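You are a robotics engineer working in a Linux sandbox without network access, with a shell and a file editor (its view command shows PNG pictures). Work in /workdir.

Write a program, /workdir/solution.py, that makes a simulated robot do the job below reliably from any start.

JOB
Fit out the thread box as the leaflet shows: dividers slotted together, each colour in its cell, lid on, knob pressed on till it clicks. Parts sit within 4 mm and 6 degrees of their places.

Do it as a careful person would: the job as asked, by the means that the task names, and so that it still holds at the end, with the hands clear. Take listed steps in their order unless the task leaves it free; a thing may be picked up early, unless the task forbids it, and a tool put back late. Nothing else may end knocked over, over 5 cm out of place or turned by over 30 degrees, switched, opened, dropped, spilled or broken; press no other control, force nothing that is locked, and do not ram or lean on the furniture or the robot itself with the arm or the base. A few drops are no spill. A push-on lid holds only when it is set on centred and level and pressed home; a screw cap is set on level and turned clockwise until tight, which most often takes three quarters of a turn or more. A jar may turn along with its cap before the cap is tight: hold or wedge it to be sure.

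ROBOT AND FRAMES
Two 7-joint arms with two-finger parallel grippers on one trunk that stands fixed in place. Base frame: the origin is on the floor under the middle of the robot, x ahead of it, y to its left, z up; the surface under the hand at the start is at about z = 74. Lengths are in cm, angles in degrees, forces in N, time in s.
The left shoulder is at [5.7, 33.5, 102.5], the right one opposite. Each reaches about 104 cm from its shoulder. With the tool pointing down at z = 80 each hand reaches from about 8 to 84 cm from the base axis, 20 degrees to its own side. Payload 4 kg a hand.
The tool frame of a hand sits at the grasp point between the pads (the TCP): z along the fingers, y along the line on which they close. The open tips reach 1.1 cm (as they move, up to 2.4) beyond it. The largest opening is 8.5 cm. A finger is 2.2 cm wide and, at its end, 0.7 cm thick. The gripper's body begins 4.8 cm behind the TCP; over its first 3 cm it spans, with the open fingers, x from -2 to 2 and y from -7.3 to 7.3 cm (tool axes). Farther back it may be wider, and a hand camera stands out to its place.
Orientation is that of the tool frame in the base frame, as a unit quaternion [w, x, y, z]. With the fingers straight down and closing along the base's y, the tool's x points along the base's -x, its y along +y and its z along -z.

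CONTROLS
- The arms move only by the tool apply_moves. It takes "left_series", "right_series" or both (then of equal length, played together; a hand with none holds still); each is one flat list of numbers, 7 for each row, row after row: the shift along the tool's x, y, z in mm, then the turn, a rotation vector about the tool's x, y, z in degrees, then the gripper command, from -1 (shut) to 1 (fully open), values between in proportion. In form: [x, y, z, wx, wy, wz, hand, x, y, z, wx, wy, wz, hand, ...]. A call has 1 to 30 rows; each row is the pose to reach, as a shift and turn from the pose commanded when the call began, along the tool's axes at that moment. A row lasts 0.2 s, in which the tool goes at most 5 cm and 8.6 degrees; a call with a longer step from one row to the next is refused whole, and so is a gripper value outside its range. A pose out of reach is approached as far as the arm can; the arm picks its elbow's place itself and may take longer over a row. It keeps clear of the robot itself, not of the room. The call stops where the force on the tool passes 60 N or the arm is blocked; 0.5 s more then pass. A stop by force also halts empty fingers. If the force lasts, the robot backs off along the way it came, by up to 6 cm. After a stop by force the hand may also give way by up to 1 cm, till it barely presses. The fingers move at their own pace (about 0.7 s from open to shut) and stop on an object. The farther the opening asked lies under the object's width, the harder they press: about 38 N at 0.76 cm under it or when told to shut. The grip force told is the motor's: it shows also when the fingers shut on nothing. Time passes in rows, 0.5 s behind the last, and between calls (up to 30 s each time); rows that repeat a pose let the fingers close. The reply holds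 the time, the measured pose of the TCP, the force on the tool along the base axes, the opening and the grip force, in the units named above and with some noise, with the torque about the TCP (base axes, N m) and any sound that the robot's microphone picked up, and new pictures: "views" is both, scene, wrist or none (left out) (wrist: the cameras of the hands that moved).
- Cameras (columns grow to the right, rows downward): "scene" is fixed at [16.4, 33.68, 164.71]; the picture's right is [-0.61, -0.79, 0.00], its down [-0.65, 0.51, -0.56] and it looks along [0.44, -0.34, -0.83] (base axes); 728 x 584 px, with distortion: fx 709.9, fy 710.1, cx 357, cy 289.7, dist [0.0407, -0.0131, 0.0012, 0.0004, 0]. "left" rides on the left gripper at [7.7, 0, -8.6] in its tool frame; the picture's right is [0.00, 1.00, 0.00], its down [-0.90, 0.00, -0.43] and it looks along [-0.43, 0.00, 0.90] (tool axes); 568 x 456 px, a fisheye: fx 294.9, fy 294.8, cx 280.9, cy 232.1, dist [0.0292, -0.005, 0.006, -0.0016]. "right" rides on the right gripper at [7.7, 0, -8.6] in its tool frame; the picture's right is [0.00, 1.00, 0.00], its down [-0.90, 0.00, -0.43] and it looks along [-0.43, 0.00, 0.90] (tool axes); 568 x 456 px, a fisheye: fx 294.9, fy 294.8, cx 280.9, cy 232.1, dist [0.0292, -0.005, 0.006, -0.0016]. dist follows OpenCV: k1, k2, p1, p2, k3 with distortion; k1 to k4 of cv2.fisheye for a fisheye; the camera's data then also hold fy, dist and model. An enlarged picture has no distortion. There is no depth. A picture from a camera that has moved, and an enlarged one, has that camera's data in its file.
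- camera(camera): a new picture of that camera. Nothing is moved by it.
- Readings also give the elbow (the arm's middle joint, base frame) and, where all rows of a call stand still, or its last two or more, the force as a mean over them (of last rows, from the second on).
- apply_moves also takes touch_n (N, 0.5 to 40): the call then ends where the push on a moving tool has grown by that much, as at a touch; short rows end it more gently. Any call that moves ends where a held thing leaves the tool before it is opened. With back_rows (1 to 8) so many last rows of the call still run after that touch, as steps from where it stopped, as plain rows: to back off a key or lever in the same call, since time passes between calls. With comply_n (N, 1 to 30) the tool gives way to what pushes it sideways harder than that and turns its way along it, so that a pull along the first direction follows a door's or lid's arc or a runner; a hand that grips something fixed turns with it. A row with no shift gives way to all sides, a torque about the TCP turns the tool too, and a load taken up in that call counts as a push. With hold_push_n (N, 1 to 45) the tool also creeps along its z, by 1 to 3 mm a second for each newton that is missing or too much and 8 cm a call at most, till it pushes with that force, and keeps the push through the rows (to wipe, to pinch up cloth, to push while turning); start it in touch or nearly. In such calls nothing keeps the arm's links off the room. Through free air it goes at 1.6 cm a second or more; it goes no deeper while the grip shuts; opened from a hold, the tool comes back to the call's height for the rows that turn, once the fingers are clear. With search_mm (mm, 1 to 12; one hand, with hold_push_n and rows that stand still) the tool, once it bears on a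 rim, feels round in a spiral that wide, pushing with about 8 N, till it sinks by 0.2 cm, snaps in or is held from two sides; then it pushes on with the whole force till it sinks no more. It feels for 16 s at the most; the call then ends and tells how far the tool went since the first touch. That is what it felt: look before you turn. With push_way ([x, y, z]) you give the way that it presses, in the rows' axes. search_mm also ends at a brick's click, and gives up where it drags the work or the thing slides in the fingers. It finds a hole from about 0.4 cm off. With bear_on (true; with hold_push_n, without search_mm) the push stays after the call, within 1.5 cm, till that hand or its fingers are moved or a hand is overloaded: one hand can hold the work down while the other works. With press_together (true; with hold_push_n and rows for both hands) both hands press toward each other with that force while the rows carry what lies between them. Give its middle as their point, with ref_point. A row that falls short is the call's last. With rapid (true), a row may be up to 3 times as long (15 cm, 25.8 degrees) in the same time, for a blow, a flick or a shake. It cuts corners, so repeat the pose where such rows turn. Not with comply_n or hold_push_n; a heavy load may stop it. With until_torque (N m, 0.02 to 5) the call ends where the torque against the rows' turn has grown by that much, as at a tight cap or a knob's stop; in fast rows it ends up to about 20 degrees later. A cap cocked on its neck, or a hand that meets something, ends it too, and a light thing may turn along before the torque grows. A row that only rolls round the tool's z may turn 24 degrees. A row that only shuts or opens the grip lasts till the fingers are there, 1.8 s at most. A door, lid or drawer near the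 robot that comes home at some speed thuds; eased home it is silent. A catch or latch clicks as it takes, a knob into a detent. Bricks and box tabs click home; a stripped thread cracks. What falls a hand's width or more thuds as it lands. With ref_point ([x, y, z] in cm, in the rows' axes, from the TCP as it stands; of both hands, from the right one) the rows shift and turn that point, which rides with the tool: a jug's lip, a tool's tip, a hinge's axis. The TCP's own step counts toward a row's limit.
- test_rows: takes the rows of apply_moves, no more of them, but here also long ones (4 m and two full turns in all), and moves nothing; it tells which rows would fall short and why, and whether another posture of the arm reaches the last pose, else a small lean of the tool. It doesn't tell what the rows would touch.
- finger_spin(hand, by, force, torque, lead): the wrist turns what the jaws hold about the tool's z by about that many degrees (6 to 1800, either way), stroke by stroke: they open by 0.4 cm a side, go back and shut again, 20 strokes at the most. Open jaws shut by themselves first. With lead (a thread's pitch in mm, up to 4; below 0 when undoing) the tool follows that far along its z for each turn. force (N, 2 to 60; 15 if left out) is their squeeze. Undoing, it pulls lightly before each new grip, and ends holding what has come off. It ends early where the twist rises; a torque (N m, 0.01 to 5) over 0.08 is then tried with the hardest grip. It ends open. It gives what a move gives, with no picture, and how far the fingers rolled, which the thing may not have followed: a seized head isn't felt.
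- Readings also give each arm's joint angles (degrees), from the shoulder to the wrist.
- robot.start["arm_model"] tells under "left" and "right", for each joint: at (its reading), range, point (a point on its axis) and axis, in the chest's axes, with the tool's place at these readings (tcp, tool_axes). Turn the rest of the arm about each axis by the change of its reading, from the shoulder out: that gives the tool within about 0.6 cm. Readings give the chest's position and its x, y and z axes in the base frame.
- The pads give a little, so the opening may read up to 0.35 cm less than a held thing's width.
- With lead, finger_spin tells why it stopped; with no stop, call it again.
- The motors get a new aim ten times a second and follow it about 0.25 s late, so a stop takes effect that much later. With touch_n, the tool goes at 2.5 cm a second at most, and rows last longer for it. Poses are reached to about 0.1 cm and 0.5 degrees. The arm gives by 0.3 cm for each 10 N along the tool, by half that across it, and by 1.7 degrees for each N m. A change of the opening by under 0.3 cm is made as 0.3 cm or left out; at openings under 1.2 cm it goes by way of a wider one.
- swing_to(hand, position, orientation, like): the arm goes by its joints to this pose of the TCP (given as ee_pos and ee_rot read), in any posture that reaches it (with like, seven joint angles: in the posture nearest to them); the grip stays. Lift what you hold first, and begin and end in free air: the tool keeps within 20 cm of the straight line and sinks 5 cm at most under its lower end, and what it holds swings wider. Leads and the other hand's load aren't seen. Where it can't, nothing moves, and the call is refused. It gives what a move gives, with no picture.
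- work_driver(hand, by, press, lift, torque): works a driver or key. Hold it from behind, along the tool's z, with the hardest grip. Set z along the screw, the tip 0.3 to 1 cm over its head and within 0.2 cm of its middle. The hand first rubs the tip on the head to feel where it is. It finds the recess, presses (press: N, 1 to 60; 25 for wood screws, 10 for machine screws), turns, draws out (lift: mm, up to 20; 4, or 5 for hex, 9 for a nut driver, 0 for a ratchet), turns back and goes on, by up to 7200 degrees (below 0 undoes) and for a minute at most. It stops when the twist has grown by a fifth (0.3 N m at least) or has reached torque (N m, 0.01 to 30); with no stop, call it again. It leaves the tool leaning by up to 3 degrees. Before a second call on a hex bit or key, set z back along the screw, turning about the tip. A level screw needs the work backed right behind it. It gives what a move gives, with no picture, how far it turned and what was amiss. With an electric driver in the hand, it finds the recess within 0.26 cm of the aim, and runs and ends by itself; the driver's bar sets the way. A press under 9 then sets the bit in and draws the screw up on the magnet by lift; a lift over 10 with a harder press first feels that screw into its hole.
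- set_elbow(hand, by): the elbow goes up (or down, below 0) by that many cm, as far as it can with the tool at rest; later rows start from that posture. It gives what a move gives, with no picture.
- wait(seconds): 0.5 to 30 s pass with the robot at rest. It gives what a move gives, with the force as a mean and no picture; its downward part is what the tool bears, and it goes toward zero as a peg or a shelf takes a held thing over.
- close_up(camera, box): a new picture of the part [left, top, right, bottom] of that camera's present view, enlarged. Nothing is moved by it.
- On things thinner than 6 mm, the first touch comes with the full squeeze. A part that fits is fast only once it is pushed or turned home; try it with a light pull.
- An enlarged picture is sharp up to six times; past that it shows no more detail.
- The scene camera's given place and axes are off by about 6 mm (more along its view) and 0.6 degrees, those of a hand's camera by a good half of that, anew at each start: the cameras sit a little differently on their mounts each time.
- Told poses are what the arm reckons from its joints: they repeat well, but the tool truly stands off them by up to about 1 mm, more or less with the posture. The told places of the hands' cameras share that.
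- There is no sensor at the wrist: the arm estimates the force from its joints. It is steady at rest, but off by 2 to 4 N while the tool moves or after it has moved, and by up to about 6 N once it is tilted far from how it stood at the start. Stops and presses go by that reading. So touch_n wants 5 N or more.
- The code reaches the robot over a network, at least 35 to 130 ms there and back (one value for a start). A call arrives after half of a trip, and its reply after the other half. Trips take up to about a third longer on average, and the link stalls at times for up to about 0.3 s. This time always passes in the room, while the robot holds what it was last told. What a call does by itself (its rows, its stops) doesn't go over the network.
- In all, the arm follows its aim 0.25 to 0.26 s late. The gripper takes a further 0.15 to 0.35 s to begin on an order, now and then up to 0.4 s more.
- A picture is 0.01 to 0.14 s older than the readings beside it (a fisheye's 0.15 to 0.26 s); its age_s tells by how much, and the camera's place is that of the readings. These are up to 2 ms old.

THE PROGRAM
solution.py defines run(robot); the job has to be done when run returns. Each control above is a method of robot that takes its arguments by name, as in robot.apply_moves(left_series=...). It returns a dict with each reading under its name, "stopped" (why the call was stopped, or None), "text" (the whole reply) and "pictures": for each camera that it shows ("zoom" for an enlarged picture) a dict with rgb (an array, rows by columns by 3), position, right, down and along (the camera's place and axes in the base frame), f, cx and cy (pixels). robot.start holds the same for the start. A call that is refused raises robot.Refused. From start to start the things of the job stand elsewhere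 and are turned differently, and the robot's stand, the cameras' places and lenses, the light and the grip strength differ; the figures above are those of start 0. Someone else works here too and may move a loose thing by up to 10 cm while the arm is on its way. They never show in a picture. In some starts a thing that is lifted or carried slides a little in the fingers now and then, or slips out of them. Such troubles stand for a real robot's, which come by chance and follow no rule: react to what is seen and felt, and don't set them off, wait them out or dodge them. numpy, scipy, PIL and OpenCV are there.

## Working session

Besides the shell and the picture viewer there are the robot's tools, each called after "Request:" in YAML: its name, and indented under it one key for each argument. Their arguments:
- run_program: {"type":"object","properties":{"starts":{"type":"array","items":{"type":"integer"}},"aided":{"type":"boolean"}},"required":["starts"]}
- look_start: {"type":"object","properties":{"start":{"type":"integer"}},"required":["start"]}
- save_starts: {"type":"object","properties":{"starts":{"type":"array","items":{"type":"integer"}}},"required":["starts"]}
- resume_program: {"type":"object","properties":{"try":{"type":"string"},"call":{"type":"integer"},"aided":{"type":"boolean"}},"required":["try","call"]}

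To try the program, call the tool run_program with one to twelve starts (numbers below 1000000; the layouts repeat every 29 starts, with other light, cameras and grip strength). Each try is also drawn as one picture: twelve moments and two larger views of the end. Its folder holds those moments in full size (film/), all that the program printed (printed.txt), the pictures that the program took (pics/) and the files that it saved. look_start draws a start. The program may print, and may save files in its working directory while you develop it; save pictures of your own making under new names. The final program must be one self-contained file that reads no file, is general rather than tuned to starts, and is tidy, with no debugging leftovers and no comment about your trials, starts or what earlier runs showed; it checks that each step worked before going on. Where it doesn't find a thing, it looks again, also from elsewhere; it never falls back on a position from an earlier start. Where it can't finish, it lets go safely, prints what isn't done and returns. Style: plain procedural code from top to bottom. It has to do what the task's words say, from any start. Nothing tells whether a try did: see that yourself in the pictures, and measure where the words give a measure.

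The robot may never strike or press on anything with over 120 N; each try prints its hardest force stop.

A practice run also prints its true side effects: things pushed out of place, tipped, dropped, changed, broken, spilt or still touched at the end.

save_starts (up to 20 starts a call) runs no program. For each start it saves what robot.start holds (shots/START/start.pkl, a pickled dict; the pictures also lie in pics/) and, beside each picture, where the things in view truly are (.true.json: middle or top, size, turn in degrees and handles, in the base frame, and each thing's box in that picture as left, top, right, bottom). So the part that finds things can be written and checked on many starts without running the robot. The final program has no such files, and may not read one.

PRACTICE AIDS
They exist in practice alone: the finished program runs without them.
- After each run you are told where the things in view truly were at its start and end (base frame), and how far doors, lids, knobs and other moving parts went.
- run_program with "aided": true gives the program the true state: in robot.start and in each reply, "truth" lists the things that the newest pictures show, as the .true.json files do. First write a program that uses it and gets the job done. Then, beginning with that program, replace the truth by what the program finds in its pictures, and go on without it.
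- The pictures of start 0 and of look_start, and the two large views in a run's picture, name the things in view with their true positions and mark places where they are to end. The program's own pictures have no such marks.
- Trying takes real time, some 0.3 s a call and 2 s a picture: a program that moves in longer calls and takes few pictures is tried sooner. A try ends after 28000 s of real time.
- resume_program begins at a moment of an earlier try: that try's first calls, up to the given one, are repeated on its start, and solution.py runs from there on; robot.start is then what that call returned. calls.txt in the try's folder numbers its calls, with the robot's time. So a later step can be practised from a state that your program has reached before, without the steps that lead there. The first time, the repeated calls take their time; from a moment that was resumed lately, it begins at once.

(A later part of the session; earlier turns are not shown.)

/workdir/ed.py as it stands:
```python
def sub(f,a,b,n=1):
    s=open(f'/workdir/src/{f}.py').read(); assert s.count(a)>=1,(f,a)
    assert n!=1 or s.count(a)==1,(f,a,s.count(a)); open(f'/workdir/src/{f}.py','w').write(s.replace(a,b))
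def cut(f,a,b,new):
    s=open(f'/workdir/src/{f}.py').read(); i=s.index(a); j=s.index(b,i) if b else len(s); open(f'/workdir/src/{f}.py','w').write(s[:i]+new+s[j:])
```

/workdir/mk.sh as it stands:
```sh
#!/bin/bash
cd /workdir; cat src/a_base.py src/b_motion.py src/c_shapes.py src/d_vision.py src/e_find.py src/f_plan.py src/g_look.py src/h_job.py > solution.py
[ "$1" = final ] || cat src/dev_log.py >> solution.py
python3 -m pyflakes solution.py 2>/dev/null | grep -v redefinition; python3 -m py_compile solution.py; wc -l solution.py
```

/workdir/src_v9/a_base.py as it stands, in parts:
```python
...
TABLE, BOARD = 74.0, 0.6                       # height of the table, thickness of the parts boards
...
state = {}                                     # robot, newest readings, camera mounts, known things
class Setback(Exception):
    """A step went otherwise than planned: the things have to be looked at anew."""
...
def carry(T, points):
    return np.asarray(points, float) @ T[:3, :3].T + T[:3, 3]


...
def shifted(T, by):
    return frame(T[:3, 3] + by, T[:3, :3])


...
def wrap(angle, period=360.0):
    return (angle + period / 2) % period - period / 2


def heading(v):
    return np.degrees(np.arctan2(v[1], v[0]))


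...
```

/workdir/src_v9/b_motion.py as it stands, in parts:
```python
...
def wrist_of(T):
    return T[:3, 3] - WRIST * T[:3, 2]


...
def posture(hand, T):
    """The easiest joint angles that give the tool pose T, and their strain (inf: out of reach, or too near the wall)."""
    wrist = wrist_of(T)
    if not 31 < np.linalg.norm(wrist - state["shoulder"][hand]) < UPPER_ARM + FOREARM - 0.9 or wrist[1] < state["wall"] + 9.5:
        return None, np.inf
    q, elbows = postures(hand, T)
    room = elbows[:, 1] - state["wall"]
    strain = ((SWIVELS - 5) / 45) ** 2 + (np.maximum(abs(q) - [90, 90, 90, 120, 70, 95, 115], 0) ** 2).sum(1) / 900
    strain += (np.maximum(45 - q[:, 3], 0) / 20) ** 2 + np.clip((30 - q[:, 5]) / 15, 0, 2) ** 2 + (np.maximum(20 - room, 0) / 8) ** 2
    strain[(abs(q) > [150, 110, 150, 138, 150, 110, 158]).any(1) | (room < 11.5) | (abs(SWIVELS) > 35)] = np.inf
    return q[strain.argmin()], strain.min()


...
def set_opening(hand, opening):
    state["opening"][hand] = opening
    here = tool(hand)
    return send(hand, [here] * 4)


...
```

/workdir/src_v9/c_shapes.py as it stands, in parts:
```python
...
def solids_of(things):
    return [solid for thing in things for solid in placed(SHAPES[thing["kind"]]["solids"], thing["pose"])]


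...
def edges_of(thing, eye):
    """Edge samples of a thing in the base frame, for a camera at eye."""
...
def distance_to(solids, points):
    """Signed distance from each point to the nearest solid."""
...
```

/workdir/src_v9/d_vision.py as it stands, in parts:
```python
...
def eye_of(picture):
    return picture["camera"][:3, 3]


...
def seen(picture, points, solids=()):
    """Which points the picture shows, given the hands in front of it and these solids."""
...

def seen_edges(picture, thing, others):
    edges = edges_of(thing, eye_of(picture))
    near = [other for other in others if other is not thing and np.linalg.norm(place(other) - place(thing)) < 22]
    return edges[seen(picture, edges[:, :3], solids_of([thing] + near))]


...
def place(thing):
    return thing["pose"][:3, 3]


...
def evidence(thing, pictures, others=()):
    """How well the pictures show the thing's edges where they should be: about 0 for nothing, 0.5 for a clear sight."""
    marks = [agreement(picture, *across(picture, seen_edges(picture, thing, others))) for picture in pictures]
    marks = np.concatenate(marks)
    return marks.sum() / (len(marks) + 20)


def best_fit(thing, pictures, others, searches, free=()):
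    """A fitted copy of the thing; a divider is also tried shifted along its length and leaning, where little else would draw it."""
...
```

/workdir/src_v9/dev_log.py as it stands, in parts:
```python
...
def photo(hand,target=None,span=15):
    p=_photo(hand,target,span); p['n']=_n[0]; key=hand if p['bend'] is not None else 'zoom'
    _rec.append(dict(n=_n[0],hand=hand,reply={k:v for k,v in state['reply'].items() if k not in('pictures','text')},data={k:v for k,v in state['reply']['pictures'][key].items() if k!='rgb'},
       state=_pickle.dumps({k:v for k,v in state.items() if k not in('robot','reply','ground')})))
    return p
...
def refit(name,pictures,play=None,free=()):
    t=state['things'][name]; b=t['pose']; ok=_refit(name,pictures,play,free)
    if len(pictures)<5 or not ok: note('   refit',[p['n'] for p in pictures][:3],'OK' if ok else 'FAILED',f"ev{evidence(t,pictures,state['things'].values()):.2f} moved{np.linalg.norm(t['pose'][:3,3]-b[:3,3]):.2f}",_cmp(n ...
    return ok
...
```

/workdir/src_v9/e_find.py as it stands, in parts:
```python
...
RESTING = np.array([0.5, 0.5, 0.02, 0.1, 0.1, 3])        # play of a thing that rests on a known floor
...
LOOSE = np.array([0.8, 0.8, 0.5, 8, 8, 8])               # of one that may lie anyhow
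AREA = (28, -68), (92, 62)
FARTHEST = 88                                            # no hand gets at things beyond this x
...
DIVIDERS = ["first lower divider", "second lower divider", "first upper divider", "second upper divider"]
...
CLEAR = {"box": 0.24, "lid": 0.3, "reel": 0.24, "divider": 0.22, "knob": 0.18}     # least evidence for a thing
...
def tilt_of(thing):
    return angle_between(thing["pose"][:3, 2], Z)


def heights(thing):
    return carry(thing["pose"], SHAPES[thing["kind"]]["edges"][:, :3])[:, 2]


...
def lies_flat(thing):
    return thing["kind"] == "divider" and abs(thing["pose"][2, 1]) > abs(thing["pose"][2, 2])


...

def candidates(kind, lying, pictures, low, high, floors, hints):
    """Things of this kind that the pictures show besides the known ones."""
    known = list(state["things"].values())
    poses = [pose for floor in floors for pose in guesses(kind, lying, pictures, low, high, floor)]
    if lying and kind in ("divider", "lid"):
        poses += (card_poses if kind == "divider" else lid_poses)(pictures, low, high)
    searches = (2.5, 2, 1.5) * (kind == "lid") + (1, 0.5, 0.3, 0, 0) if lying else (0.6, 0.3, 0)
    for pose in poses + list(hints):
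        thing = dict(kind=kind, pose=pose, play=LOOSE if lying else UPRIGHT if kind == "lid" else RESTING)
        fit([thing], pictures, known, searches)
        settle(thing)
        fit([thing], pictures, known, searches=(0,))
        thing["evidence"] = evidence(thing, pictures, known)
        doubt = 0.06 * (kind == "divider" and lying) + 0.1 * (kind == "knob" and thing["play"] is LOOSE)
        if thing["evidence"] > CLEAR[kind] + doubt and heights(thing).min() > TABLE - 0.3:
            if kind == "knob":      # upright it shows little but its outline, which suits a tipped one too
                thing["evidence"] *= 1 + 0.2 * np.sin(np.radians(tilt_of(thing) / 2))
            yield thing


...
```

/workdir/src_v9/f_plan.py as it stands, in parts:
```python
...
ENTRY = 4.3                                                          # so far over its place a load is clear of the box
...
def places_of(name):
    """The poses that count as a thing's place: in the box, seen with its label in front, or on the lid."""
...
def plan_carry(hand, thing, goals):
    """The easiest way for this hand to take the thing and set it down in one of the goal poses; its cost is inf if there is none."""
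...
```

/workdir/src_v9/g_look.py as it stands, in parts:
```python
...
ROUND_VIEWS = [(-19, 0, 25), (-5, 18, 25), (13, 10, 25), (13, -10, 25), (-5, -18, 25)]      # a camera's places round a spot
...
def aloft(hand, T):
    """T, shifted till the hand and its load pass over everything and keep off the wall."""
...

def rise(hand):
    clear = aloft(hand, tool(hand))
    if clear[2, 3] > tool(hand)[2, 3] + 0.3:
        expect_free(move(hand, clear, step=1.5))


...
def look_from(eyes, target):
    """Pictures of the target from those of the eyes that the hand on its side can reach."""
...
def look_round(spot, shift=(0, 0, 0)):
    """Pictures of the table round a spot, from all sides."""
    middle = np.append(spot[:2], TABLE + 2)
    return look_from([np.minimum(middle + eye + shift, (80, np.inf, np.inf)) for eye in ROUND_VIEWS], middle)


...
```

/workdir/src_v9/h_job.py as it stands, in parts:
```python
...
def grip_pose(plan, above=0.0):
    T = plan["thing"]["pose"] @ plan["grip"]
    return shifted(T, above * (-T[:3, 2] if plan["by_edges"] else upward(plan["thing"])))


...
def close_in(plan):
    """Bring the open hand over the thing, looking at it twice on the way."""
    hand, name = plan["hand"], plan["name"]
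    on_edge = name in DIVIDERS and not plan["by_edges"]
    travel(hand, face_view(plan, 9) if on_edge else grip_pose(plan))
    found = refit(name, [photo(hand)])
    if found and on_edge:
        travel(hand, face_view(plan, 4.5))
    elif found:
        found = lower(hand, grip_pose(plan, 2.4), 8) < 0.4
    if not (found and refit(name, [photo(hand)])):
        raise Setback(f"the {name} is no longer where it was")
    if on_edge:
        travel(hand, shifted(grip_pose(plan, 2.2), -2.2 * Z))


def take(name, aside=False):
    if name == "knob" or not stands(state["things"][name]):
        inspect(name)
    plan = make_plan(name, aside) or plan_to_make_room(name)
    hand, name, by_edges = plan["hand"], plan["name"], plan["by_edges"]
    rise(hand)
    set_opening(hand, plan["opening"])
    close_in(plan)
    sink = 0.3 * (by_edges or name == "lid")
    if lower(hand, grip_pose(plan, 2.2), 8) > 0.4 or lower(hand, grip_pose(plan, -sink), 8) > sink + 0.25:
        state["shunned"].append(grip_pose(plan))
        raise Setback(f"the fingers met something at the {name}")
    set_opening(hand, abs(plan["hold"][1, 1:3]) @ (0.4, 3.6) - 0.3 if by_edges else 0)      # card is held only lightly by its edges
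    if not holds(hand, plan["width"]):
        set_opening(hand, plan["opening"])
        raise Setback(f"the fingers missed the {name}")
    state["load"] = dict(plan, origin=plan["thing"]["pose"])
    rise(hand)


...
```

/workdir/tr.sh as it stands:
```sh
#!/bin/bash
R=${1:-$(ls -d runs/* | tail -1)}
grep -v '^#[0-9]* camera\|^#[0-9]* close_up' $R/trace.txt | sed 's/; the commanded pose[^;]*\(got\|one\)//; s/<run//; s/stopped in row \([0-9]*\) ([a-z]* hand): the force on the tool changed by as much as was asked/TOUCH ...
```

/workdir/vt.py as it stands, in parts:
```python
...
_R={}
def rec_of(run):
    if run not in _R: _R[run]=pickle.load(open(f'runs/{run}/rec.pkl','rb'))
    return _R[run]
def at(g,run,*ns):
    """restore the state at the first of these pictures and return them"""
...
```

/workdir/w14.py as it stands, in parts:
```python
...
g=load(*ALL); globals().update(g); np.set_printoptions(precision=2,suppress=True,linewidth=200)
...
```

```bash
cd /workdir && cat > e39.py <<'E'
from ed import *
sub('e_find','''        doubt = 0.06 * (kind == "divider" and lying) + 0.1 * (kind == "knob" and thing["play"] is LOOSE)
        if thing["evidence"] > CLEAR[kind] + doubt and heights(thing).min() > TABLE - 0.3:''','''        if thing["evidence"] > CLEAR[kind] + doubt(thing) and heights(thing).min() > TABLE - 0.3:''')
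sub('e_find','''def candidates(''','''def doubt(thing):
    """The further evidence asked of a thing that lies askew, as other edges could be taken for it."""
    if thing["play"] is not LOOSE or thing["kind"] not in ("divider", "knob"):
        return 0
    return 0.1 if thing["kind"] == "knob" else 0.14 if abs(thing["pose"][2, 1]) > 0.6 else 0.06


def candidates(''')
sub('g_look','''    """Pictures of the table round a spot, from all sides."""
    middle = np.append(spot[:2], TABLE + 2)
    return look_from([np.minimum(middle + eye + shift, (80, np.inf, np.inf)) for eye in ROUND_VIEWS], middle)''','''    """Pictures of the table round a spot, from all sides; round a far spot, more from the near side."""
    middle = np.append(spot[:2], TABLE + 2)
    eyes = middle + ROUND_VIEWS + shift
    eyes[:, 0] = np.minimum(eyes[:, 0] - max(eyes[:, 0].max() - 80, 0) / 2, 80)
    return look_from(eyes, middle)''')
E
python3 e39.py; ./mk.sh; python3 -c "
import re
s=open('src/e_find.py').read(); print(s[s.index('def settle'):s.index('def overlap')])"
```

```text
1943 solution.py
def settle(thing):
    """Where a thing nearly rests on one of the floors, put it exactly so and narrow its play."""
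    tilt, axis, small = tilt_of(thing), thing["pose"][:3, 2], thing["kind"] == "knob"
    if thing["kind"] == "lid" and tilt < 4:
        thing["play"] = UPRIGHT
    for (rest, height), floor in itertools.product(RESTS[thing["kind"]].items(), floors_at(place(thing))):
        if abs(tilt - rest) < (14 if small else 5) and (-0.9 if floor == TABLE or small else -0.3) < place(thing)[2] - height - floor < 0.3:
            upright = turn(unit(np.cross(Z, axis)) * (rest - tilt)) @ thing["pose"][:3, :3]
            thing.update(pose=frame((*place(thing)[:2], floor + height), upright), play=RESTING)
            return


def doubt(thing):
    """The further evidence asked of a thing that lies askew, as other edges could be taken for it."""
    if thing["play"] is not LOOSE or thing["kind"] not in ("divider", "knob"):
        return 0
    return 0.1 if thing["kind"] == "knob" else 0.14 if abs(thing["pose"][2, 1]) > 0.6 else 0.06


def candidates(kind, lying, pictures, low, high, floors, hints):
    """Things of this kind that the pictures show besides the known ones."""
    known = list(state["things"].values())
    poses = [pose for floor in floors for pose in guesses(kind, lying, pictures, low, high, floor)]
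    if lying and kind in ("divider", "lid"):
        poses += (card_poses if kind == "divider" else lid_poses)(pictures, low, high)
    searches = (2.5, 2, 1.5) * (kind == "lid") + (1, 0.5, 0.3, 0, 0) if lying else (0.6, 0.3, 0)
    for pose in poses + list(hints):
        thing = dict(kind=kind, pose=pose, play=LOOSE if lying else UPRIGHT if kind == "lid" else RESTING)
        fit([thing], pictures, known, searches)
        settle(thing)
        fit([thing], pictures, known, searches=(0,))
        thing["evidence"] = evidence(thing, pictures, known)
        if thing["evidence"] > CLEAR[kind] + doubt(thing) and heights(thing).min() > TABLE - 0.3:
            if kind == "knob":      # upright it shows little but its outline, which suits a tipped one too
                thing["evidence"] *= 1 + 0.2 * np.sin(np.radians(tilt_of(thing) / 2))
            yield thing
```

Request:
run_program:
  starts: [336,350,351,367,369,365]
  aided: true

```text
start 336: the program ran to its end; ended at 1068 s after 416 calls; force stops 0; side effects: none; picture: runs/040_start336/film.png
truly, at the start (base frame, cm): thread box middle [68.2, 8.0, 76.8], turned -176.0 degrees; slotted divider middle [73.9, 35.8, 76.4], turned -92.0 degrees; slotted divider middle [77.7, 35.7, 76.4], turned -92.0 degrees; slotted divider middle [81.5, 35.5, 76.4], turned -92.0 degrees; slotted divider middle [85.3, 35.4, 76.4], turned -92.0 degrees; red reel middle [57.0, 39.3, 77.5], turned -57.0 degrees; orange reel middle [67.6, 46.0, 77.5], turned -92.0 degrees; yellow reel middle [61.1, 48.1, 77.5], turned 93.0 degrees; green reel middle [61.4, -25.0, 77.5], turned 173.0 degrees; blue reel middle [64.2, 32.3, 77.5], turned -109.0 degrees; purple reel middle [65.6, -17.9, 77.5], turned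 -76.0 degrees; pink reel middle [60.7, 25.5, 77.5], turned -74.0 degrees; white reel middle [58.0, 33.1, 77.5], turned -122.0 degrees; black reel middle [67.4, 39.4, 77.5], turned -92.0 degrees; window lid middle [80.9, -23.1, 78.2], turned -15.0 degrees; lid knob middle [55.9, -31.6, 75.1], turned -33.0 degrees
truly, at the end (base frame, cm): 
Setback: the first lower divider slipped out of the fingers.
Setback: the first upper divider slipped out of the fingers.
Setback: the second upper divider slipped out of the fingers.
Setback: the second upper divider slipped out of the fingers.
The thread box is fitted out.

start 350: the program ran to its end; ended at 1434 s after 566 calls; force stops 0; side effects: none; picture: runs/040_start350/film.png
truly, at the start (base frame, cm): thread box middle [72.1, 5.7, 76.8], turned -94.0 degrees; slotted divider middle [74.9, 33.2, 76.4], turned -90.0 degrees; slotted divider middle [78.7, 33.2, 76.4], turned -90.0 degrees; slotted divider middle [82.5, 33.2, 76.4], turned -90.0 degrees; slotted divider middle [86.3, 33.2, 76.4], turned -90.0 degrees; red reel middle [60.7, 34.4, 77.5], turned -134.0 degrees; orange reel middle [68.3, 43.2, 77.5], turned -90.0 degrees; yellow reel middle [58.8, 41.9, 77.5], turned -155.0 degrees; green reel middle [64.5, -14.3, 77.5], turned -114.0 degrees; blue reel middle [63.5, 22.9, 77.5], turned 135.0 degrees; purple reel middle [58.9, -42.2, 75.7], turned 175.0 degrees; pink reel middle [68.3, 29.9, 77.5], turned -90.0 degrees; white reel middle [52.3, 26.6, 75.7], turned 96.0 degrees; black reel middle [68.3, 36.5, 77.5], turned -90.0 degrees; window lid middle [75.0, -32.5, 78.2], turned 81.0 degrees; lid knob middle [59.3, -13.7, 75.7], turned -27.0 degrees
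truly, at the end (base frame, cm): thread box middle [71.8, 6.5, 76.8], turned -94.0 degrees; slotted divider middle [74.5, 6.2, 77.8], turned -94.0 degrees; slotted divider middle [69.1, 6.6, 77.8], turned -94.0 degrees; slotted divider middle [71.6, 3.7, 77.8], turned -4.0 degrees; slotted divider middle [72.0, 9.1, 77.8], turned -4.0 degrees; red reel middle [61.1, 34.3, 77.5], turned -134.0 degrees; orange reel middle [68.6, 43.2, 77.5], turned -89.0 degrees; yellow reel middle [59.1, 41.8, 77.5], turned -155.0 degrees; green reel middle [64.5, -14.3, 77.5], turned -114.0 degrees; blue reel middle [64.0, 22.8, 77.5], turned 135.0 degrees; purple reel middle [58.9, -42.2, 75.7], turned 175.0 degrees; pink reel middle [68.9, 22.9, 77.5], turned -83.0 degrees; white reel middle [52.3, 26.6, 75.7], turned 96.0 degrees; black reel middle [68.6, 36.5, 77.5], turned -90.0 degrees; window lid middle [75.0, -32.5, 78.2], turned 81.0 degrees; lid knob middle [59.3, -13.7, 75.7], turned -27.0 degrees
Setback: the second lower divider slipped out of the fingers.
Setback: the second lower divider slipped out of the fingers.
Setback: the left arm can't get where it should.
Setback: the first upper divider slipped out of the fingers.
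Setback: the fingers missed the first upper divider.
Setback: the second upper divider slipped out of the fingers.
The thread box is fitted out.

start 351: the program ran to its end; ended at 1581 s after 632 calls; force stops 0; side effects: none; picture: runs/040_start351/film.png
truly, at the start (base frame, cm): thread box middle [70.9, 9.5, 76.8], turned 169.0 degrees; slotted divider middle [74.9, 38.2, 76.4], turned -90.0 degrees; slotted divider middle [78.7, 38.2, 76.4], turned -90.0 degrees; slotted divider middle [82.5, 38.2, 76.4], turned -90.0 degrees; slotted divider middle [86.3, 38.2, 76.4], turned -90.0 degrees; red reel middle [60.8, 41.5, 77.5], turned -90.0 degrees; orange reel middle [66.5, 49.0, 77.5], turned 35.0 degrees; yellow reel middle [59.2, 50.1, 77.5], turned -117.0 degrees; green reel middle [59.5, -34.1, 76.9], turned -112.0 degrees; blue reel middle [68.2, 26.0, 77.5], turned -52.0 degrees; purple reel middle [48.8, -30.1, 75.7], turned -88.0 degrees; pink reel middle [69.9, 38.5, 77.5], turned 171.0 degrees; white reel middle [62.1, 34.5, 77.5], turned -74.0 degrees; black reel middle [61.9, 25.9, 77.5], turned 84.0 degrees; window lid middle [74.5, -27.0, 78.2], turned -96.0 degrees; lid knob middle [60.5, -23.8, 75.7], turned 26.0 degrees
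truly, at the end (base frame, cm): thread box middle [70.9, 9.5, 76.8], turned 169.0 degrees; slotted divider middle [75.1, 38.2, 76.4], turned -90.0 degrees; slotted divider middle [78.9, 38.2, 76.4], turned -90.0 degrees; slotted divider middle [82.7, 38.2, 76.4], turned -90.0 degrees; slotted divider middle [86.5, 38.2, 76.4], turned -90.0 degrees; red reel middle [61.0, 41.5, 77.5], turned -90.0 degrees; orange reel middle [66.7, 49.0, 77.5], turned 35.0 degrees; yellow reel middle [59.4, 50.1, 77.5], turned -117.0 degrees; green reel middle [59.5, -34.1, 76.9], turned -112.0 degrees; blue reel middle [68.3, 26.0, 77.5], turned -52.0 degrees; purple reel middle [48.8, -30.1, 75.7], turned -88.0 degrees; pink reel middle [70.1, 38.5, 77.5], turned 171.0 degrees; white reel middle [62.2, 34.5, 77.5], turned -74.0 degrees; black reel middle [62.0, 25.9, 77.5], turned 84.0 degrees; window lid middle [74.5, -27.0, 78.2], turned -96.0 degrees; lid knob middle [60.5, -23.8, 75.7], turned 26.0 degrees
Setback: the first lower divider slipped out of the fingers.
Setback: the left arm can't get where it should.
Setback: the left arm can't get where it should.
Setback: the left arm can't get where it should.
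Setback: the left arm can't get where it should.
Setback: the left arm can't get where it should.
Setback: the left arm can't get where it should.
Setback: the left arm can't get where it should.
Setback: the left arm can't get where it should.
Setback: the left arm can't get where it should.
Setback: the left arm can't get where it should.
Setback: the left arm can't get where it should.
Setback: the left arm can't get where it should.
Not done: first lower divider, second lower divider, first upper divider, second upper divider, red, orange, yellow, green, blue, purple, pink, white, black, lid, knob.

start 367: the program ran to its end; ended at 554 s after 228 calls; force stops 0; side effects: none; picture: runs/040_start367/film.png
truly, at the start (base frame, cm): thread box middle [72.0, -6.3, 76.8], turned -87.0 degrees; slotted divider middle [74.9, 23.2, 76.4], turned -90.0 degrees; slotted divider middle [78.7, 23.2, 76.4], turned -90.0 degrees; slotted divider middle [82.5, 23.2, 76.4], turned -90.0 degrees; slotted divider middle [86.3, 23.2, 76.4], turned -90.0 degrees; red reel middle [58.6, 26.3, 77.5], turned -44.0 degrees; orange reel middle [67.9, 28.6, 77.5], turned -127.0 degrees; yellow reel middle [69.7, 18.9, 77.5], turned 59.0 degrees; green reel middle [60.3, -37.3, 77.5], turned -109.0 degrees; blue reel middle [61.7, 11.7, 77.5], turned 156.0 degrees; purple reel middle [62.4, -22.9, 77.5], turned 160.0 degrees; pink reel middle [62.3, 18.4, 77.5], turned -57.0 degrees; white reel middle [52.3, 20.0, 75.7], turned -90.0 degrees; black reel middle [68.3, 12.7, 77.5], turned -107.0 degrees; window lid middle [77.6, -40.6, 78.2], turned 178.0 degrees; lid knob middle [61.9, -46.4, 75.7], turned 177.0 degrees
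truly, at the end (base frame, cm): thread box middle [71.4, -5.7, 76.8], turned -87.0 degrees; slotted divider middle [74.1, -5.7, 77.8], turned -87.0 degrees; slotted divider middle [68.7, -5.8, 77.8], turned -87.0 degrees; slotted divider middle [71.5, -8.4, 77.8], turned 3.0 degrees; slotted divider middle [71.3, -3.1, 77.8], turned 2.0 degrees; red reel middle [58.5, 26.4, 77.5], turned -45.0 degrees; orange reel middle [67.8, 28.6, 77.5], turned -128.0 degrees; yellow reel middle [69.6, 18.9, 77.5], turned 58.0 degrees; green reel middle [60.3, -37.3, 77.5], turned -109.0 degrees; blue reel middle [61.5, 11.8, 77.5], turned 155.0 degrees; purple reel middle [62.4, -22.9, 77.5], turned 160.0 degrees; pink reel middle [62.2, 18.5, 77.5], turned -57.0 degrees; white reel middle [52.3, 20.0, 75.7], turned -90.0 degrees; black reel middle [68.1, 12.7, 77.5], turned -108.0 degrees; window lid middle [77.6, -40.6, 78.2], turned 178.0 degrees; lid knob middle [61.9, -46.4, 75.7], turned 177.0 degrees
Setback: the left arm can't get where it should.
Setback: the second upper divider slipped out of the fingers.
The thread box is fitted out.

start 369: the program ran to its end; ended at 1042 s after 389 calls; force stops 0; side effects: none; picture: runs/040_start369/film.png
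truly, at the start (base frame, cm): thread box middle [66.0, -8.1, 76.8], turned 96.0 degrees; slotted divider middle [74.9, 23.2, 76.4], turned -90.0 degrees; slotted divider middle [78.7, 23.2, 76.4], turned -90.0 degrees; slotted divider middle [82.5, 23.2, 76.4], turned -90.0 degrees; slotted divider middle [86.3, 23.2, 76.4], turned -90.0 degrees; red reel middle [60.8, 26.5, 77.5], turned -90.0 degrees; orange reel middle [52.4, 17.5, 75.7], turned 90.0 degrees; yellow reel middle [60.8, 33.2, 77.5], turned -90.0 degrees; green reel middle [59.1, -47.8, 77.5], turned 163.0 degrees; blue reel middle [67.9, 6.2, 75.7], turned 175.0 degrees; purple reel middle [61.6, -27.0, 77.5], turned 93.0 degrees; pink reel middle [69.3, 19.2, 77.5], turned -75.0 degrees; white reel middle [62.3, 9.9, 77.5], turned -156.0 degrees; black reel middle [68.3, 26.5, 77.5], turned -90.0 degrees; window lid middle [78.2, -43.8, 78.2], turned -43.0 degrees; lid knob middle [60.6, -37.1, 75.7], turned 46.0 degrees
truly, at the end (base frame, cm): 
Setback: the second lower divider slipped out of the fingers.
Setback: the first upper divider slipped out of the fingers.
Setback: the fingers missed the first upper divider.
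The thread box is fitted out.

start 365: the program ran to its end; ended at 823 s after 326 calls; force stops 0; side effects: none; picture: runs/040_start365/film.png
truly, at the start (base frame, cm): thread box middle [68.2, 8.0, 76.8], turned -176.0 degrees; slotted divider middle [73.9, 35.8, 76.4], turned -92.0 degrees; slotted divider middle [77.7, 35.7, 76.4], turned -92.0 degrees; slotted divider middle [81.5, 35.5, 76.4], turned -92.0 degrees; slotted divider middle [85.3, 35.4, 76.4], turned -92.0 degrees; red reel middle [57.0, 39.3, 77.5], turned -57.0 degrees; orange reel middle [67.6, 46.0, 77.5], turned -92.0 degrees; yellow reel middle [61.1, 48.1, 77.5], turned 93.0 degrees; green reel middle [61.4, -25.0, 77.5], turned 173.0 degrees; blue reel middle [64.2, 32.3, 77.5], turned -109.0 degrees; purple reel middle [65.6, -17.9, 77.5], turned -76.0 degrees; pink reel middle [60.7, 25.5, 77.5], turned -74.0 degrees; white reel middle [58.0, 33.1, 77.5], turned -122.0 degrees; black reel middle [67.4, 39.4, 77.5], turned -92.0 degrees; window lid middle [80.9, -23.1, 78.2], turned -15.0 degrees; lid knob middle [55.9, -31.6, 75.1], turned -33.0 degrees
truly, at the end (base frame, cm): thread box middle [67.6, 8.0, 76.8], turned -175.0 degrees; slotted divider middle [67.8, 5.3, 77.8], turned -175.0 degrees; slotted divider middle [67.4, 10.7, 77.8], turned -175.0 degrees; slotted divider middle [64.9, 7.7, 77.8], turned -86.0 degrees; slotted divider middle [70.3, 8.2, 77.8], turned -86.0 degrees; red reel middle [56.6, 39.3, 77.5], turned -57.0 degrees; orange reel middle [67.2, 46.1, 77.5], turned -92.0 degrees; yellow reel middle [60.7, 48.1, 77.5], turned 93.0 degrees; green reel middle [61.4, -25.0, 77.5], turned 173.0 degrees; blue reel middle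 [63.9, 32.3, 77.5], turned -109.0 degrees; purple reel middle [65.6, -17.9, 77.5], turned -76.0 degrees; pink reel middle [60.3, 25.5, 77.5], turned -74.0 degrees; white reel middle [57.6, 33.1, 77.5], turned -122.0 degrees; black reel middle [67.0, 39.4, 77.5], turned -92.0 degrees; window lid middle [80.9, -23.1, 78.2], turned -15.0 degrees; lid knob middle [55.9, -31.6, 75.1], turned -33.0 degrees
Setback: the first lower divider slipped out of the fingers.
Setback: the first upper divider slipped out of the fingers.
Setback: the second upper divider slipped out of the fingers.
The thread box is fitted out.
```

```bash
cd /workdir && for s in 351 367 350; do echo == $s; ./tr.sh runs/040_start$s | grep -m1 -B12 "can't get" | sed -E 's/ d\[[^]]*\]\[[^]]*\]//; s/ divider//g; s/ +/ /g' | cut -c1-200; done
```

```text
== 351
#95 t268 travel<look_from l n13 p[70.85, 47.88, 94.62] y120p-15r-0 F[-0.9, -0.2, 1.1] g8.53/0 q[-13, 53, 22, 44, -33, 85, -91] e41 
#97 t273 travel<look_from l n18 p[76.43, 44.43, 90.71] y45p15r-0 F[-0.6, 0.4, 1.2] g8.53/0 q[2, 55, 19, 48, -7, 67, -35] e33 
#99 t276 travel<look_from l n16 p[73.32, 32.04, 92.34] y-30p0r-0 F[-1.0, 1.3, 0.7] g8.53/0 q[1, 58, 1, 34, -1, 88, 30] e33 
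#101 t281 travel<look_from l n19 p[70.89, 28.5, 94.7] y-120p-15r0 F[-0.3, 0.4, 1.5] g8.53/0 q[7, 48, -10, 53, 23, 76, 102] e30 
INSPECT 91 first lower [74.99 38.2 76.18] y90.1 t8.9 | err[-0.11 0. -0.22] y-90.0 t0 ev0.42
PLAN first lower left cost 3.9 final True from first lower [74.99 38.2 76.18] y90.1 t8.9 | err[-0.11 0. -0.22] y-90.0 t0
#103 t291 set_opening<take l n4 p[70.89, 28.52, 94.69] y-120p-15r0 F[-0.2, 0.4, 1.4] g2.29/0 q[7, 48, -10, 53, 23, 76, 102] e30 
#104 t298 travel<close_in l n30 p[66.99, 36.47, 86.83] y54p3r-6 F[0.6, 1.1, 1.6] g2.29/0 q[10, 53, 23, 59, -12, 73, -45] e28 
#105 t300 travel<close_in l n8 p[66.18, 38.15, 85.25] y90p4r-5 F[-1.2, 0.7, 0.6] g2.29/0 q[10, 55, 31, 59, -21, 75, -74] e27 
 refit [106] OK ev0.35 moved0.08 first lower [75.06 38.17 76.19] y90.4 t10.0 | err[-0.04 -0.03 -0.21] y-90.0 t0
#107 t301 travel<close_in l n3 p[70.77, 37.94, 85.35] y91p6r-6 F[-2.8, -0.6, 1.0] g2.29/0 q[8, 64, 32, 40, -21, 86, -79] e29 
 refit [108] OK ev0.28 moved0.22 first lower [75. 38.09 75.99] y90.0 t10.0 | err[-0.1 -0.11 -0.41] y-90.0 t0
SETBACK the left arm can't get where it should
== 367
 refit [108, 109] OK ev0.21 moved0.77 first upper [72.29 -8.34 77.8 ] y2.6 t180.0 | err[0.39 0.06 0. ] y3.0 t180
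 confirm True True ev0.30 first upper [71.89 -8.43 77.8 ] y2.8 t180.0 | err[-0.01 -0.03 0. ] y3.0 t180
STEP at 109
STEP at 109
#110 t269 travel<watch_box r n2 p[57.25, -25.24, 100.4] y-120p-30r-0 F[-1.6, -0.8, -0.9] g8.5/0 q[0, 22, 10, 95, -38, 57, -91] e-34 
PLAN second upper left cost 5.8 final True from second upper [86.44 23.18 76.42] y-90.1 t180.0 | err[ 0.04 -0.02 0.02] y-90.0 t180
#111 t270 rise<take l n1 p[71.52, -8.46, 85.25] y3p20r-0 F[-1.1, -0.6, -0.6] g0.0/33 q[40, 65, 9, 36, 6, 64, -42] e9 
#112 t272 set_opening<take l n4 p[71.52, -8.47, 85.23] y3p20r-0 F[-1.2, -0.6, -0.6] g3.08/0 q[40, 65, 9, 36, 6, 64, -42] e9 
#113 t277 travel<close_in l n20 p[76.25, 23.45, 85.8] y-90p14r-16 F[-0.4, -0.5, -0.7] g3.08/0 q[-12, 57, -32, 61, 17, 50, 81] e41 
 refit [114] OK ev0.38 moved0.10 second upper [86.5 23.11 76.4 ] y-89.9 t180.0 | err[ 0.1 -0.09 -0. ] y-90.0 t180
#115 t278 travel<close_in l n3 p[80.8, 23.31, 85.61] y-90p15r-16 F[-0.5, -0.9, -0.7] g3.08/0 q[-9, 64, -32, 46, 16, 58, 83] e40 
 refit [116] OK ev0.32 moved0.10 second upper [86.4 23.13 76.4 ] y-89.9 t167.0 | err[-0. -0.07 0. ] y-90.0 t180
SETBACK the left arm can't get where it should
== 350
#206 t526 rise<take l n1 p[69.62, 6.67, 85.14] y87p-4r0 F[-0.7, 0.6, -2.7] g0.0/22 q[29, 63, 28, 40, -29, 80, -97] e16 
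#207 t528 set_opening<take l n4 p[69.62, 6.67, 85.12] y87p-4r0 F[-0.5, 0.6, -2.8] g2.88/0 q[29, 63, 28, 40, -29, 80, -97] e16 
#208 t535 travel<close_in l n30 p[72.88, 32.04, 85.36] y-82p11r-10 F[0.4, 0.4, -1.3] g2.88/0 q[-11, 52, -14, 64, 0, 54, 86] e40 
#209 t536 travel<close_in l n3 p[72.92, 33.32, 85.54] y-90p9r-12 F[0.6, 0.7, -0.4] g2.88/0 q[-13, 52, -16, 65, 3, 53, 93] e41 
 refit [210] OK ev0.36 moved0.07 first upper [82.77 33.21 76.4 ] y-90.1 t167.0 | err[-0.03 0.01 0. ] y-90.0 t180
#211 t538 swing<steer_elbow l n0 p[72.91, 33.32, 85.58] y-90p9r-12 F[-0.3, 0.6, -0.8] g2.88/0 q[-9, 51, -8, 65, -5, 53, 98] e39 
#212 t539 swing<steer_elbow l n0 p[72.93, 33.3, 85.61] y-90p9r-12 F[0.4, 0.5, -2.4] g2.88/0 q[0, 51, 10, 65, -23, 56, 109] e34 
#213 t541 swing<steer_elbow l n0 p[72.97, 33.31, 85.58] y-90p10r-12 F[-1.4, 0.1, -1.9] g2.88/0 q[9, 53, 31, 66, -41, 61, 119] e28 
#214 t542 swing<steer_elbow l n0 p[72.93, 33.34, 85.5] y-89p9r-12 F[-0.8, -0.1, -2.8] g2.88/0 q[12, 54, 38, 66, -48, 64, 122] e26 
#215 t543 travel<close_in l n2 p[76.51, 33.32, 85.31] y-90p10r-3 F[0.6, 0.5, -2.0] g2.88/0 q[5, 67, 38, 34, -45, 85, 107] e31 
#216 t544 swing<steer_elbow l n0 p[76.51, 33.3, 85.32] y-90p10r-3 F[0.3, 1.8, -1.8] g2.88/0 q[6, 67, 42, 35, -48, 86, 108] e30 
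#217 t545 swing<steer_elbow l n0 p[76.5, 33.3, 85.33] y-90p10r-3 F[0.9, 0.7, -2.2] g2.88/0 q[6, 68, 44, 35, -50, 87, 109] e30 
SETBACK the left arm can't get where it should
```

```bash
cd /workdir && cat > w29.py <<'E'
from w14 import *
run='040_start351'; P=at(g,run,108); state['robot']=Rb; name='first lower divider'; t=state['things'][name]
S=pickle.loads(rec_of(run)['steps'][max(k for k in rec_of(run)['steps'] if k<=100)])
def wd(T): return np.linalg.norm(wrist_of(T)-state['shoulder']['left'])
for k in range(2):
    plan=plan_carry('left',t,places_of(name)); plan['by_edges']=False; T=grip_pose(plan)
    print(plan['cost'],T[:3,3],T[:3,2],wd(T),wd(shifted(T,ENTRY*Z)),posture('left',T))
    if not k: refit(name,P); T=grip_pose(plan); goal=shifted(grip_pose(plan,2.2),-2.2*Z); print('after',wd(T),wd(goal),wd(aloft('left',goal)),aloft('left',goal)[2,3]-goal[2,3])
E
python3 w29.py
```

```text
5.314475574752853 [74.9  38.12 78.83] [-0.04  0.02 -1.  ] 70.17548765102056 70.75089214311818 (array([-4.85, 69.24, -5.32, 34.98,  6.08, 77.9 , 91.08]), np.float64(0.2509255284062984))
after 70.14457126573612 70.52206411366654 71.4585092078417 6.464645882281246
23.150070195258735 [74.84 37.64 78.49] [-0.03  0.57 -0.82] 70.6749126960738 70.89668894585095 (array([   9.63,   75.13,   -5.17,   32.23,   38.58,   84.24, -108.7 ]), np.float64(0.4078848656954945))
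```

```bash
cd /workdir && cp src_v8/d_vision.py src/d_vision.py && cp src_v8/c_shapes.py src/c_shapes.py && cat > e40.py <<'E'
from ed import *
sub('b_motion' if 'strain +=' in open('src/b_motion.py').read() else 'a_base','''    strain += (np.maximum(45 - q[:, 3], 0) / 20) ** 2 + np.clip((30 - q[:, 5]) / 15, 0, 2) ** 2 + (np.maximum(20 - room, 0) / 8) ** 2
''','''    strain += (np.maximum(45 - q[:, 3], 0) / 20) ** 2 + (np.maximum(29 - q[:, 3], 0) / 3) ** 2      # a stretched arm
    strain += np.clip((30 - q[:, 5]) / 15, 0, 2) ** 2 + (np.maximum(20 - room, 0) / 8) ** 2
''')
sub('h_job','''    rise(hand)
    set_opening(hand, plan["opening"])
    close_in(plan)
''','''    state["shunned"].append(grip_pose(plan))      # till it has proved good
    rise(hand)
    set_opening(hand, plan["opening"])
    close_in(plan)
''')
sub('h_job','''        state["shunned"].append(grip_pose(plan))
        raise Setback(f"the fingers met''','''        raise Setback(f"the fingers met''')
sub('h_job','''    state["load"] = dict(plan, origin=plan["thing"]["pose"])
''','''    state["shunned"].pop()
    state["load"] = dict(plan, origin=plan["thing"]["pose"])
''')
E
python3 e40.py; ./mk.sh; cat > w30.py <<'E'
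from w14 import *
import sys,re,vt
# close_in refits of loose things: wide play against narrow play
NEAR=np.array([.8,.8,.15,2,2,3]); E={}
for run in sys.argv[1:]:
    try: L=open(f'runs/{run}/trace.txt').read().split('\n'); rec_of(run)
    except Exception: continue
    prev=None
    for l in L:
        m=re.match(r'   refit \[(\d+)\] OK ev\S+ moved\S+ ([a-z ]+) \[',l)
        if not m: continue
        n,name=int(m[1]),m[2]
        try: P=at(g,run,n)
        except Exception: continue
        t=state['things'].get(name)
        if t is None or not np.allclose(t['play'],LOOSE) or not P[0]['truth']: continue
        k=t['kind']; others=[o for o in state['things'].values() if o is not t]
        second=prev and prev[0]==name and n-prev[1]<4
        T=prev[2] if second else [dict(t),dict(t),dict(t)]
        for i,play in ((1,LOOSE),(2,NEAR)): T[i]=best_fit(dict(T[i],play=play),P,others,(.7,.25,0,0))
        prev=(name,n,T)
        C=[v for v in P[0]['truth'] if (name+' reel'==v['name'] if k=='reel' else k in v['name'] and not(k=='lid' and 'knob' in v['name']))]
        if not second or not C: continue
        c=[carry(u['pose'],(0,0,3.6*(k=='lid'))) for u in T]; v=min(C,key=lambda v:np.linalg.norm(c[0]-v['centre']))
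        f=lambda a:min(a,180-a) if k=='reel' else a
        E.setdefault(k+('F' if lies_flat(t) else ''),[]).append([[np.linalg.norm(x-v['centre']),abs(x[2]-v['centre'][2]),abs(f(tilt_of(u))-f(v['tilt']))] for x,u in zip(c,T)])
    vt._R.clear()
for k,e in E.items():
    e=np.array(e); print(k,len(e))
    for i,lab in enumerate(('before','loose','near')): print('   ',lab,np.percentile(e[:,i],50,axis=0),np.percentile(e[:,i],85,axis=0),e[:,i].max(0))
E
OMP_NUM_THREADS=1 python3 w30.py $(ls runs | grep -E '^0(2[5-9]|3[0-9]|40)_')
```

```text
1941 solution.py
lid 8
    before [0.12 0.07 0.14] [0.16 0.1  0.39] [0.16 0.13 0.62]
    loose [0.13 0.08 0.29] [0.16 0.12 0.43] [0.21 0.19 0.63]
    near [0.13 0.08 0.28] [0.16 0.12 0.38] [0.21 0.19 0.62]
dividerF 34
    before [0.1  0.05 0.82] [0.2  0.1  1.75] [  0.92   0.22 100.8 ]
    loose [0.12 0.08 1.33] [0.24 0.19 5.7 ] [ 3.81  0.69 98.43]
    near [0.11 0.05 0.75] [0.22 0.17 1.79] [ 3.22  0.34 99.91]
divider 34
    before [0.21 0.14 7.93] [0.26 0.22 9.02] [ 0.34  0.31 11.57]
    loose [0.32 0.28 8.81] [0.46 0.44 9.97] [ 2.12  0.55 10.1 ]
    near [0.25 0.19 8.56] [0.31 0.28 9.78] [0.36 0.35 9.89]
knob 1
    before [  0.72   0.72 169.71] [  0.72   0.72 169.71] [  0.72   0.72 169.71]
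    loose [  0.52   0.51 166.06] [  0.52   0.51 166.06] [  0.52   0.51 166.06]
    near [  0.6    0.6  167.75] [  0.6    0.6  167.75] [  0.6    0.6  167.75]
reel 4
    before [0.15 0.06 1.47] [0.19 0.12 1.95] [0.2  0.16 1.99]
    loose [0.32 0.2  0.82] [0.34 0.24 2.07] [0.34 0.26 2.99]
    near [0.27 0.18 0.88] [0.3  0.19 1.94] [0.33 0.19 2.78]
```

```bash
cd /workdir && cat > w31.py <<'E'
from w14 import *
import sys,re,vt
def se2(picture, thing, others):
    edges = edges_of(thing, eye_of(picture))
    near = [other for other in others if other is not thing and np.linalg.norm(place(other) - place(thing)) < 22]
    return edges[seen(picture, edges[:, :3], solids_of([thing] + near)+state['rails'])]
se1=g['seen_edges']; E={}
for run in sys.argv[1:]:
    try: L=open(f'runs/{run}/trace.txt').read().split('\n'); rec_of(run)
    except Exception: continue
    prev=None
    for l in L:
        m=re.match(r'   refit \[(\d+)\] OK ev\S+ moved\S+ ([a-z ]+ divider) \[',l)
        if not m: continue
        n,name=int(m[1]),m[2]
        try: P=at(g,run,n)
        except Exception: continue
        t=state['things'].get(name)
        if t is None or not np.allclose(t['play'],RESTING) or not P[0]['truth'] or not state['rails'] or distance_to(state['rails'],place(t)[None])[0]>1.5: continue
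        others=[o for o in state['things'].values() if o is not t]
        second=prev and prev[0]==name and n-prev[1]<4
        T=prev[2] if second else [dict(t),dict(t),dict(t)]; ev=[0,0,0]
        for i,f in ((1,se1),(2,se2)): g['seen_edges']=f; T[i]=best_fit(T[i],P,others,(.7,.25,0,0)); ev[i]=evidence(T[i],P,others)
        prev=(name,n,T)
        C=[v for v in P[0]['truth'] if 'divider' in v['name']]
        if not C: continue
        v=min(C,key=lambda v:np.linalg.norm(place(T[0])-v['centre']))
        if v['tilt']%180: continue
        E.setdefault(bool(second),[]).append([[*abs(place(u)-v['centre'])[:2],abs(wrap(heading(u['pose'][:3,0])-v['yaw'],180)),e] for u,e in zip(T,ev)])
    vt._R.clear()
for k,e in E.items():
    e=np.array(e); print('second' if k else 'first',len(e))
    for i,lab in enumerate(('before','plain','rails')): print('   ',lab,np.percentile(e[:,i],50,axis=0),np.percentile(e[:,i],90,axis=0),e[:,i].max(0),e[:,i,3].min().round(2))
E
OMP_NUM_THREADS=1 python3 w31.py $(ls runs | grep -E '^0(3[0-9]|40)_')
```

```text
first 167
    before [0.06 0.05 0.08 0.  ] [0.15 0.11 0.24 0.  ] [0.66 0.91 1.84 0.  ] 0.0
    plain [0.05 0.05 0.12 0.38] [0.12 0.12 0.34 0.41] [0.19 0.21 0.57 0.44] 0.3
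    rails [0.05 0.04 0.12 0.41] [0.11 0.11 0.31 0.45] [0.18 0.21 0.51 0.46] 0.31
second 166
    before [0.06 0.05 0.08 0.  ] [0.16 0.11 0.24 0.  ] [0.66 0.91 1.84 0.  ] 0.0
    plain [0.07 0.05 0.14 0.35] [0.14 0.12 0.42 0.39] [0.45 0.28 0.83 0.44] 0.23
    rails [0.06 0.05 0.11 0.34] [0.16 0.12 0.32 0.38] [0.5  1.23 0.67 0.47] 0.21
```

```bash
cd /workdir && cat > e41.py <<'E'
from ed import *
sub('e_find','''AREA = (28''','''NEARLY = np.array([0.8, 0.8, 0.15, 2, 2, 3])             # of such a one once it has been seen from several sides
AREA = (28''')
sub('h_job','''    on_edge = name in DIVIDERS and not plan["by_edges"]
''','''    on_edge, play = name in DIVIDERS and not plan["by_edges"], NEARLY if plan["thing"]["play"] is LOOSE else None
''')
sub('h_job','''    found = refit(name, [photo(hand)])
    if found and on_edge''','''    found = refit(name, [photo(hand)], play)
    if found and on_edge''')
sub('h_job','''    if not (found and refit(name, [photo(hand)])):''','''    if not (found and refit(name, [photo(hand)], play)):''')
E
python3 e41.py; ./mk.sh; cat sim.py | head -60
```

```text
1942 solution.py
# kinematic dry run of the whole job on true layouts
from vt import *
import json,traceback
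g=load(*ALL); globals().update(g)
np.set_printoptions(precision=1,suppress=True,linewidth=200)
WALL={0:-65,1:-70,2:-55,3:-50,5:-60,7:-65,11:-55,16:-55,19:-65,20:-55,27:-60}
def layout(s):
    T={}
    for q in (s,s+29):
      for f in glob.glob(f'shots/{q}/pics/*.true.json'):
        for t in json.load(open(f))['things']: T[t['name']+(str(round(t['centre'][0]/2)) if 'div' in t['name'] else '')]=t
    th={}; D=sorted([t for t in T.values() if 'div' in t['name']],key=lambda t:t['centre'][0]); D=[D[0]]+[b for a,b in zip(D,D[1:]) if b['centre'][0]-a['centre'][0]>1]
    for n,t in zip(DIVIDERS,D): th[n]=dict(kind='divider',pose=frame(t['centre'],tipped(t['yaw'],t['tilt'])))
    for t in T.values():
        n=t['name']; c=np.array(t['centre'])
        if n=='thread box': th['box']=dict(kind='box',pose=frame(c-2.8*Z,tipped(t['yaw'],0)))
        elif n=='window lid': th['lid']=dict(kind='lid',pose=frame(c-3.6*Z,tipped(t['yaw'],0)))
        elif n=='lid knob': th['knob']=dict(kind='knob',pose=frame(c,tipped(t['yaw']-90,t['tilt'])))
    for t in T.values():
        n=t['name']; c=np.array(t['centre'])
        if 'reel' in n:
            yaw=t['yaw']+90
            if 20<t['tilt']<70: yaw=heading(place(th['box'])-c)
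            th[n.split()[0]]=dict(kind='reel',pose=frame(c+.05*Z*(t['tilt']>80),tipped(yaw if t['tilt']>10 else 0,t['tilt'])))
    gr=np.full(np.subtract(AREA[1],AREA[0]),TABLE+.6); gr[:19,:]=TABLE
    by=int(place(th['box'])[1]-AREA[0][1]); gr[:,by-13:by+13]=TABLE; gr[:,:by-46]=TABLE
    for n,t in th.items():
        t['play']=RESTING
        if t['kind'] in('reel','knob'):
            i,j=np.rint(place(t)[:2]-AREA[0]).astype(int); low=heights(t).min()<74.3
            gr[max(i-3,0):i+4,max(j-3,0):j+4]=TABLE+(0 if low else .6)
    lo=min(place(t)[1]-9*(n=='lid') for n,t in th.items())
    return th,gr,WALL.get(s,min(-50,5*np.floor((lo-11)/5)))
class Robot:
    class Refused(Exception): pass
    def __init__(s,n,wall):
        s.start=pickle.load(open(f'shots/{n}/start.pkl','rb')); s.q={h:np.array(s.start[h+'_joint angles']) for h in SIDE}; s.gap={h:8.5 for h in SIDE}
        s.rows=s.calls=s.swings=s.big=0; s.wall=wall; s.room=99; s.ev=[]; s.qmax=np.zeros(7); s.dev=0
    def reply(s):
        r=dict(text='heard: snap',stopped=None); s.calls+=1
        for h in SIDE:
            T,P,_=arm_at(h,s.q[h]); x,y,z,w=Rotation.from_matrix(T[:3,:3]).as_quat()
            r.update({h+'_ee_pos':T[:3,3],h+'_ee_rot':(w,x,y,z),h+'_finger_gap':s.gap[h],h+'_joint angles':s.q[h].copy(),h+'_elbow':P[3],h+'_grasp_force':20})
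        return r
    def ik(s,h,q,G,shares=(.33,.5,1,1)):
        for k in shares:
            T,P,A=arm_at(h,q); J=np.hstack([np.cross(A,T[:3,3]-P)/100,A]); e=np.r_[(G-T)[:3,3]/100,np.radians(turn_vector(G[:3,:3]@T[:3,:3].T))]
            q=q+k*np.degrees(J@np.linalg.solve(J.T@J+1e-5*np.eye(6),e))
        return q,P
    def apply_moves(s,left_series=None,right_series=None,**o):
        h='left' if left_series else 'right'; R=np.reshape(left_series or right_series,(-1,7)); T0=arm_at(h,s.q[h])[0]; prev=T0
        assert len(R)<=30
        for r in R:
            G=nudged(T0,np.r_[r[:3]/10,r[3:6]])
            if np.linalg.norm((G-prev)[:3,3])>5 or np.linalg.norm(turn_vector(G[:3,:3]@prev[:3,:3].T))>8.6: raise s.Refused('row too long')
            prev=G; s.q[h],P=s.ik(h,s.q[h],G); s.rows+=1; s.room=min(s.room,P[3][1]-s.wall); s.qmax=np.maximum(s.qmax,abs(s.q[h]))
            if (abs(s.q[h])>[175,126,175,145,175,117,175]).any(): s.ev.append(f'LIMIT {h} {s.q[h]}'); break
        o=(R[-1,6]+1)*4.25; s.gap[h]=o if o>.01 else g['_w']; return s.reply()
    def swing_to(s,hand,position,orientation,like):
        w,x,y,z=orientation; G=frame(position,Rotation.from_quat([x,y,z,w]).as_matrix()); q0=s.q[hand]; T0=arm_at(hand,q0)[0]
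```

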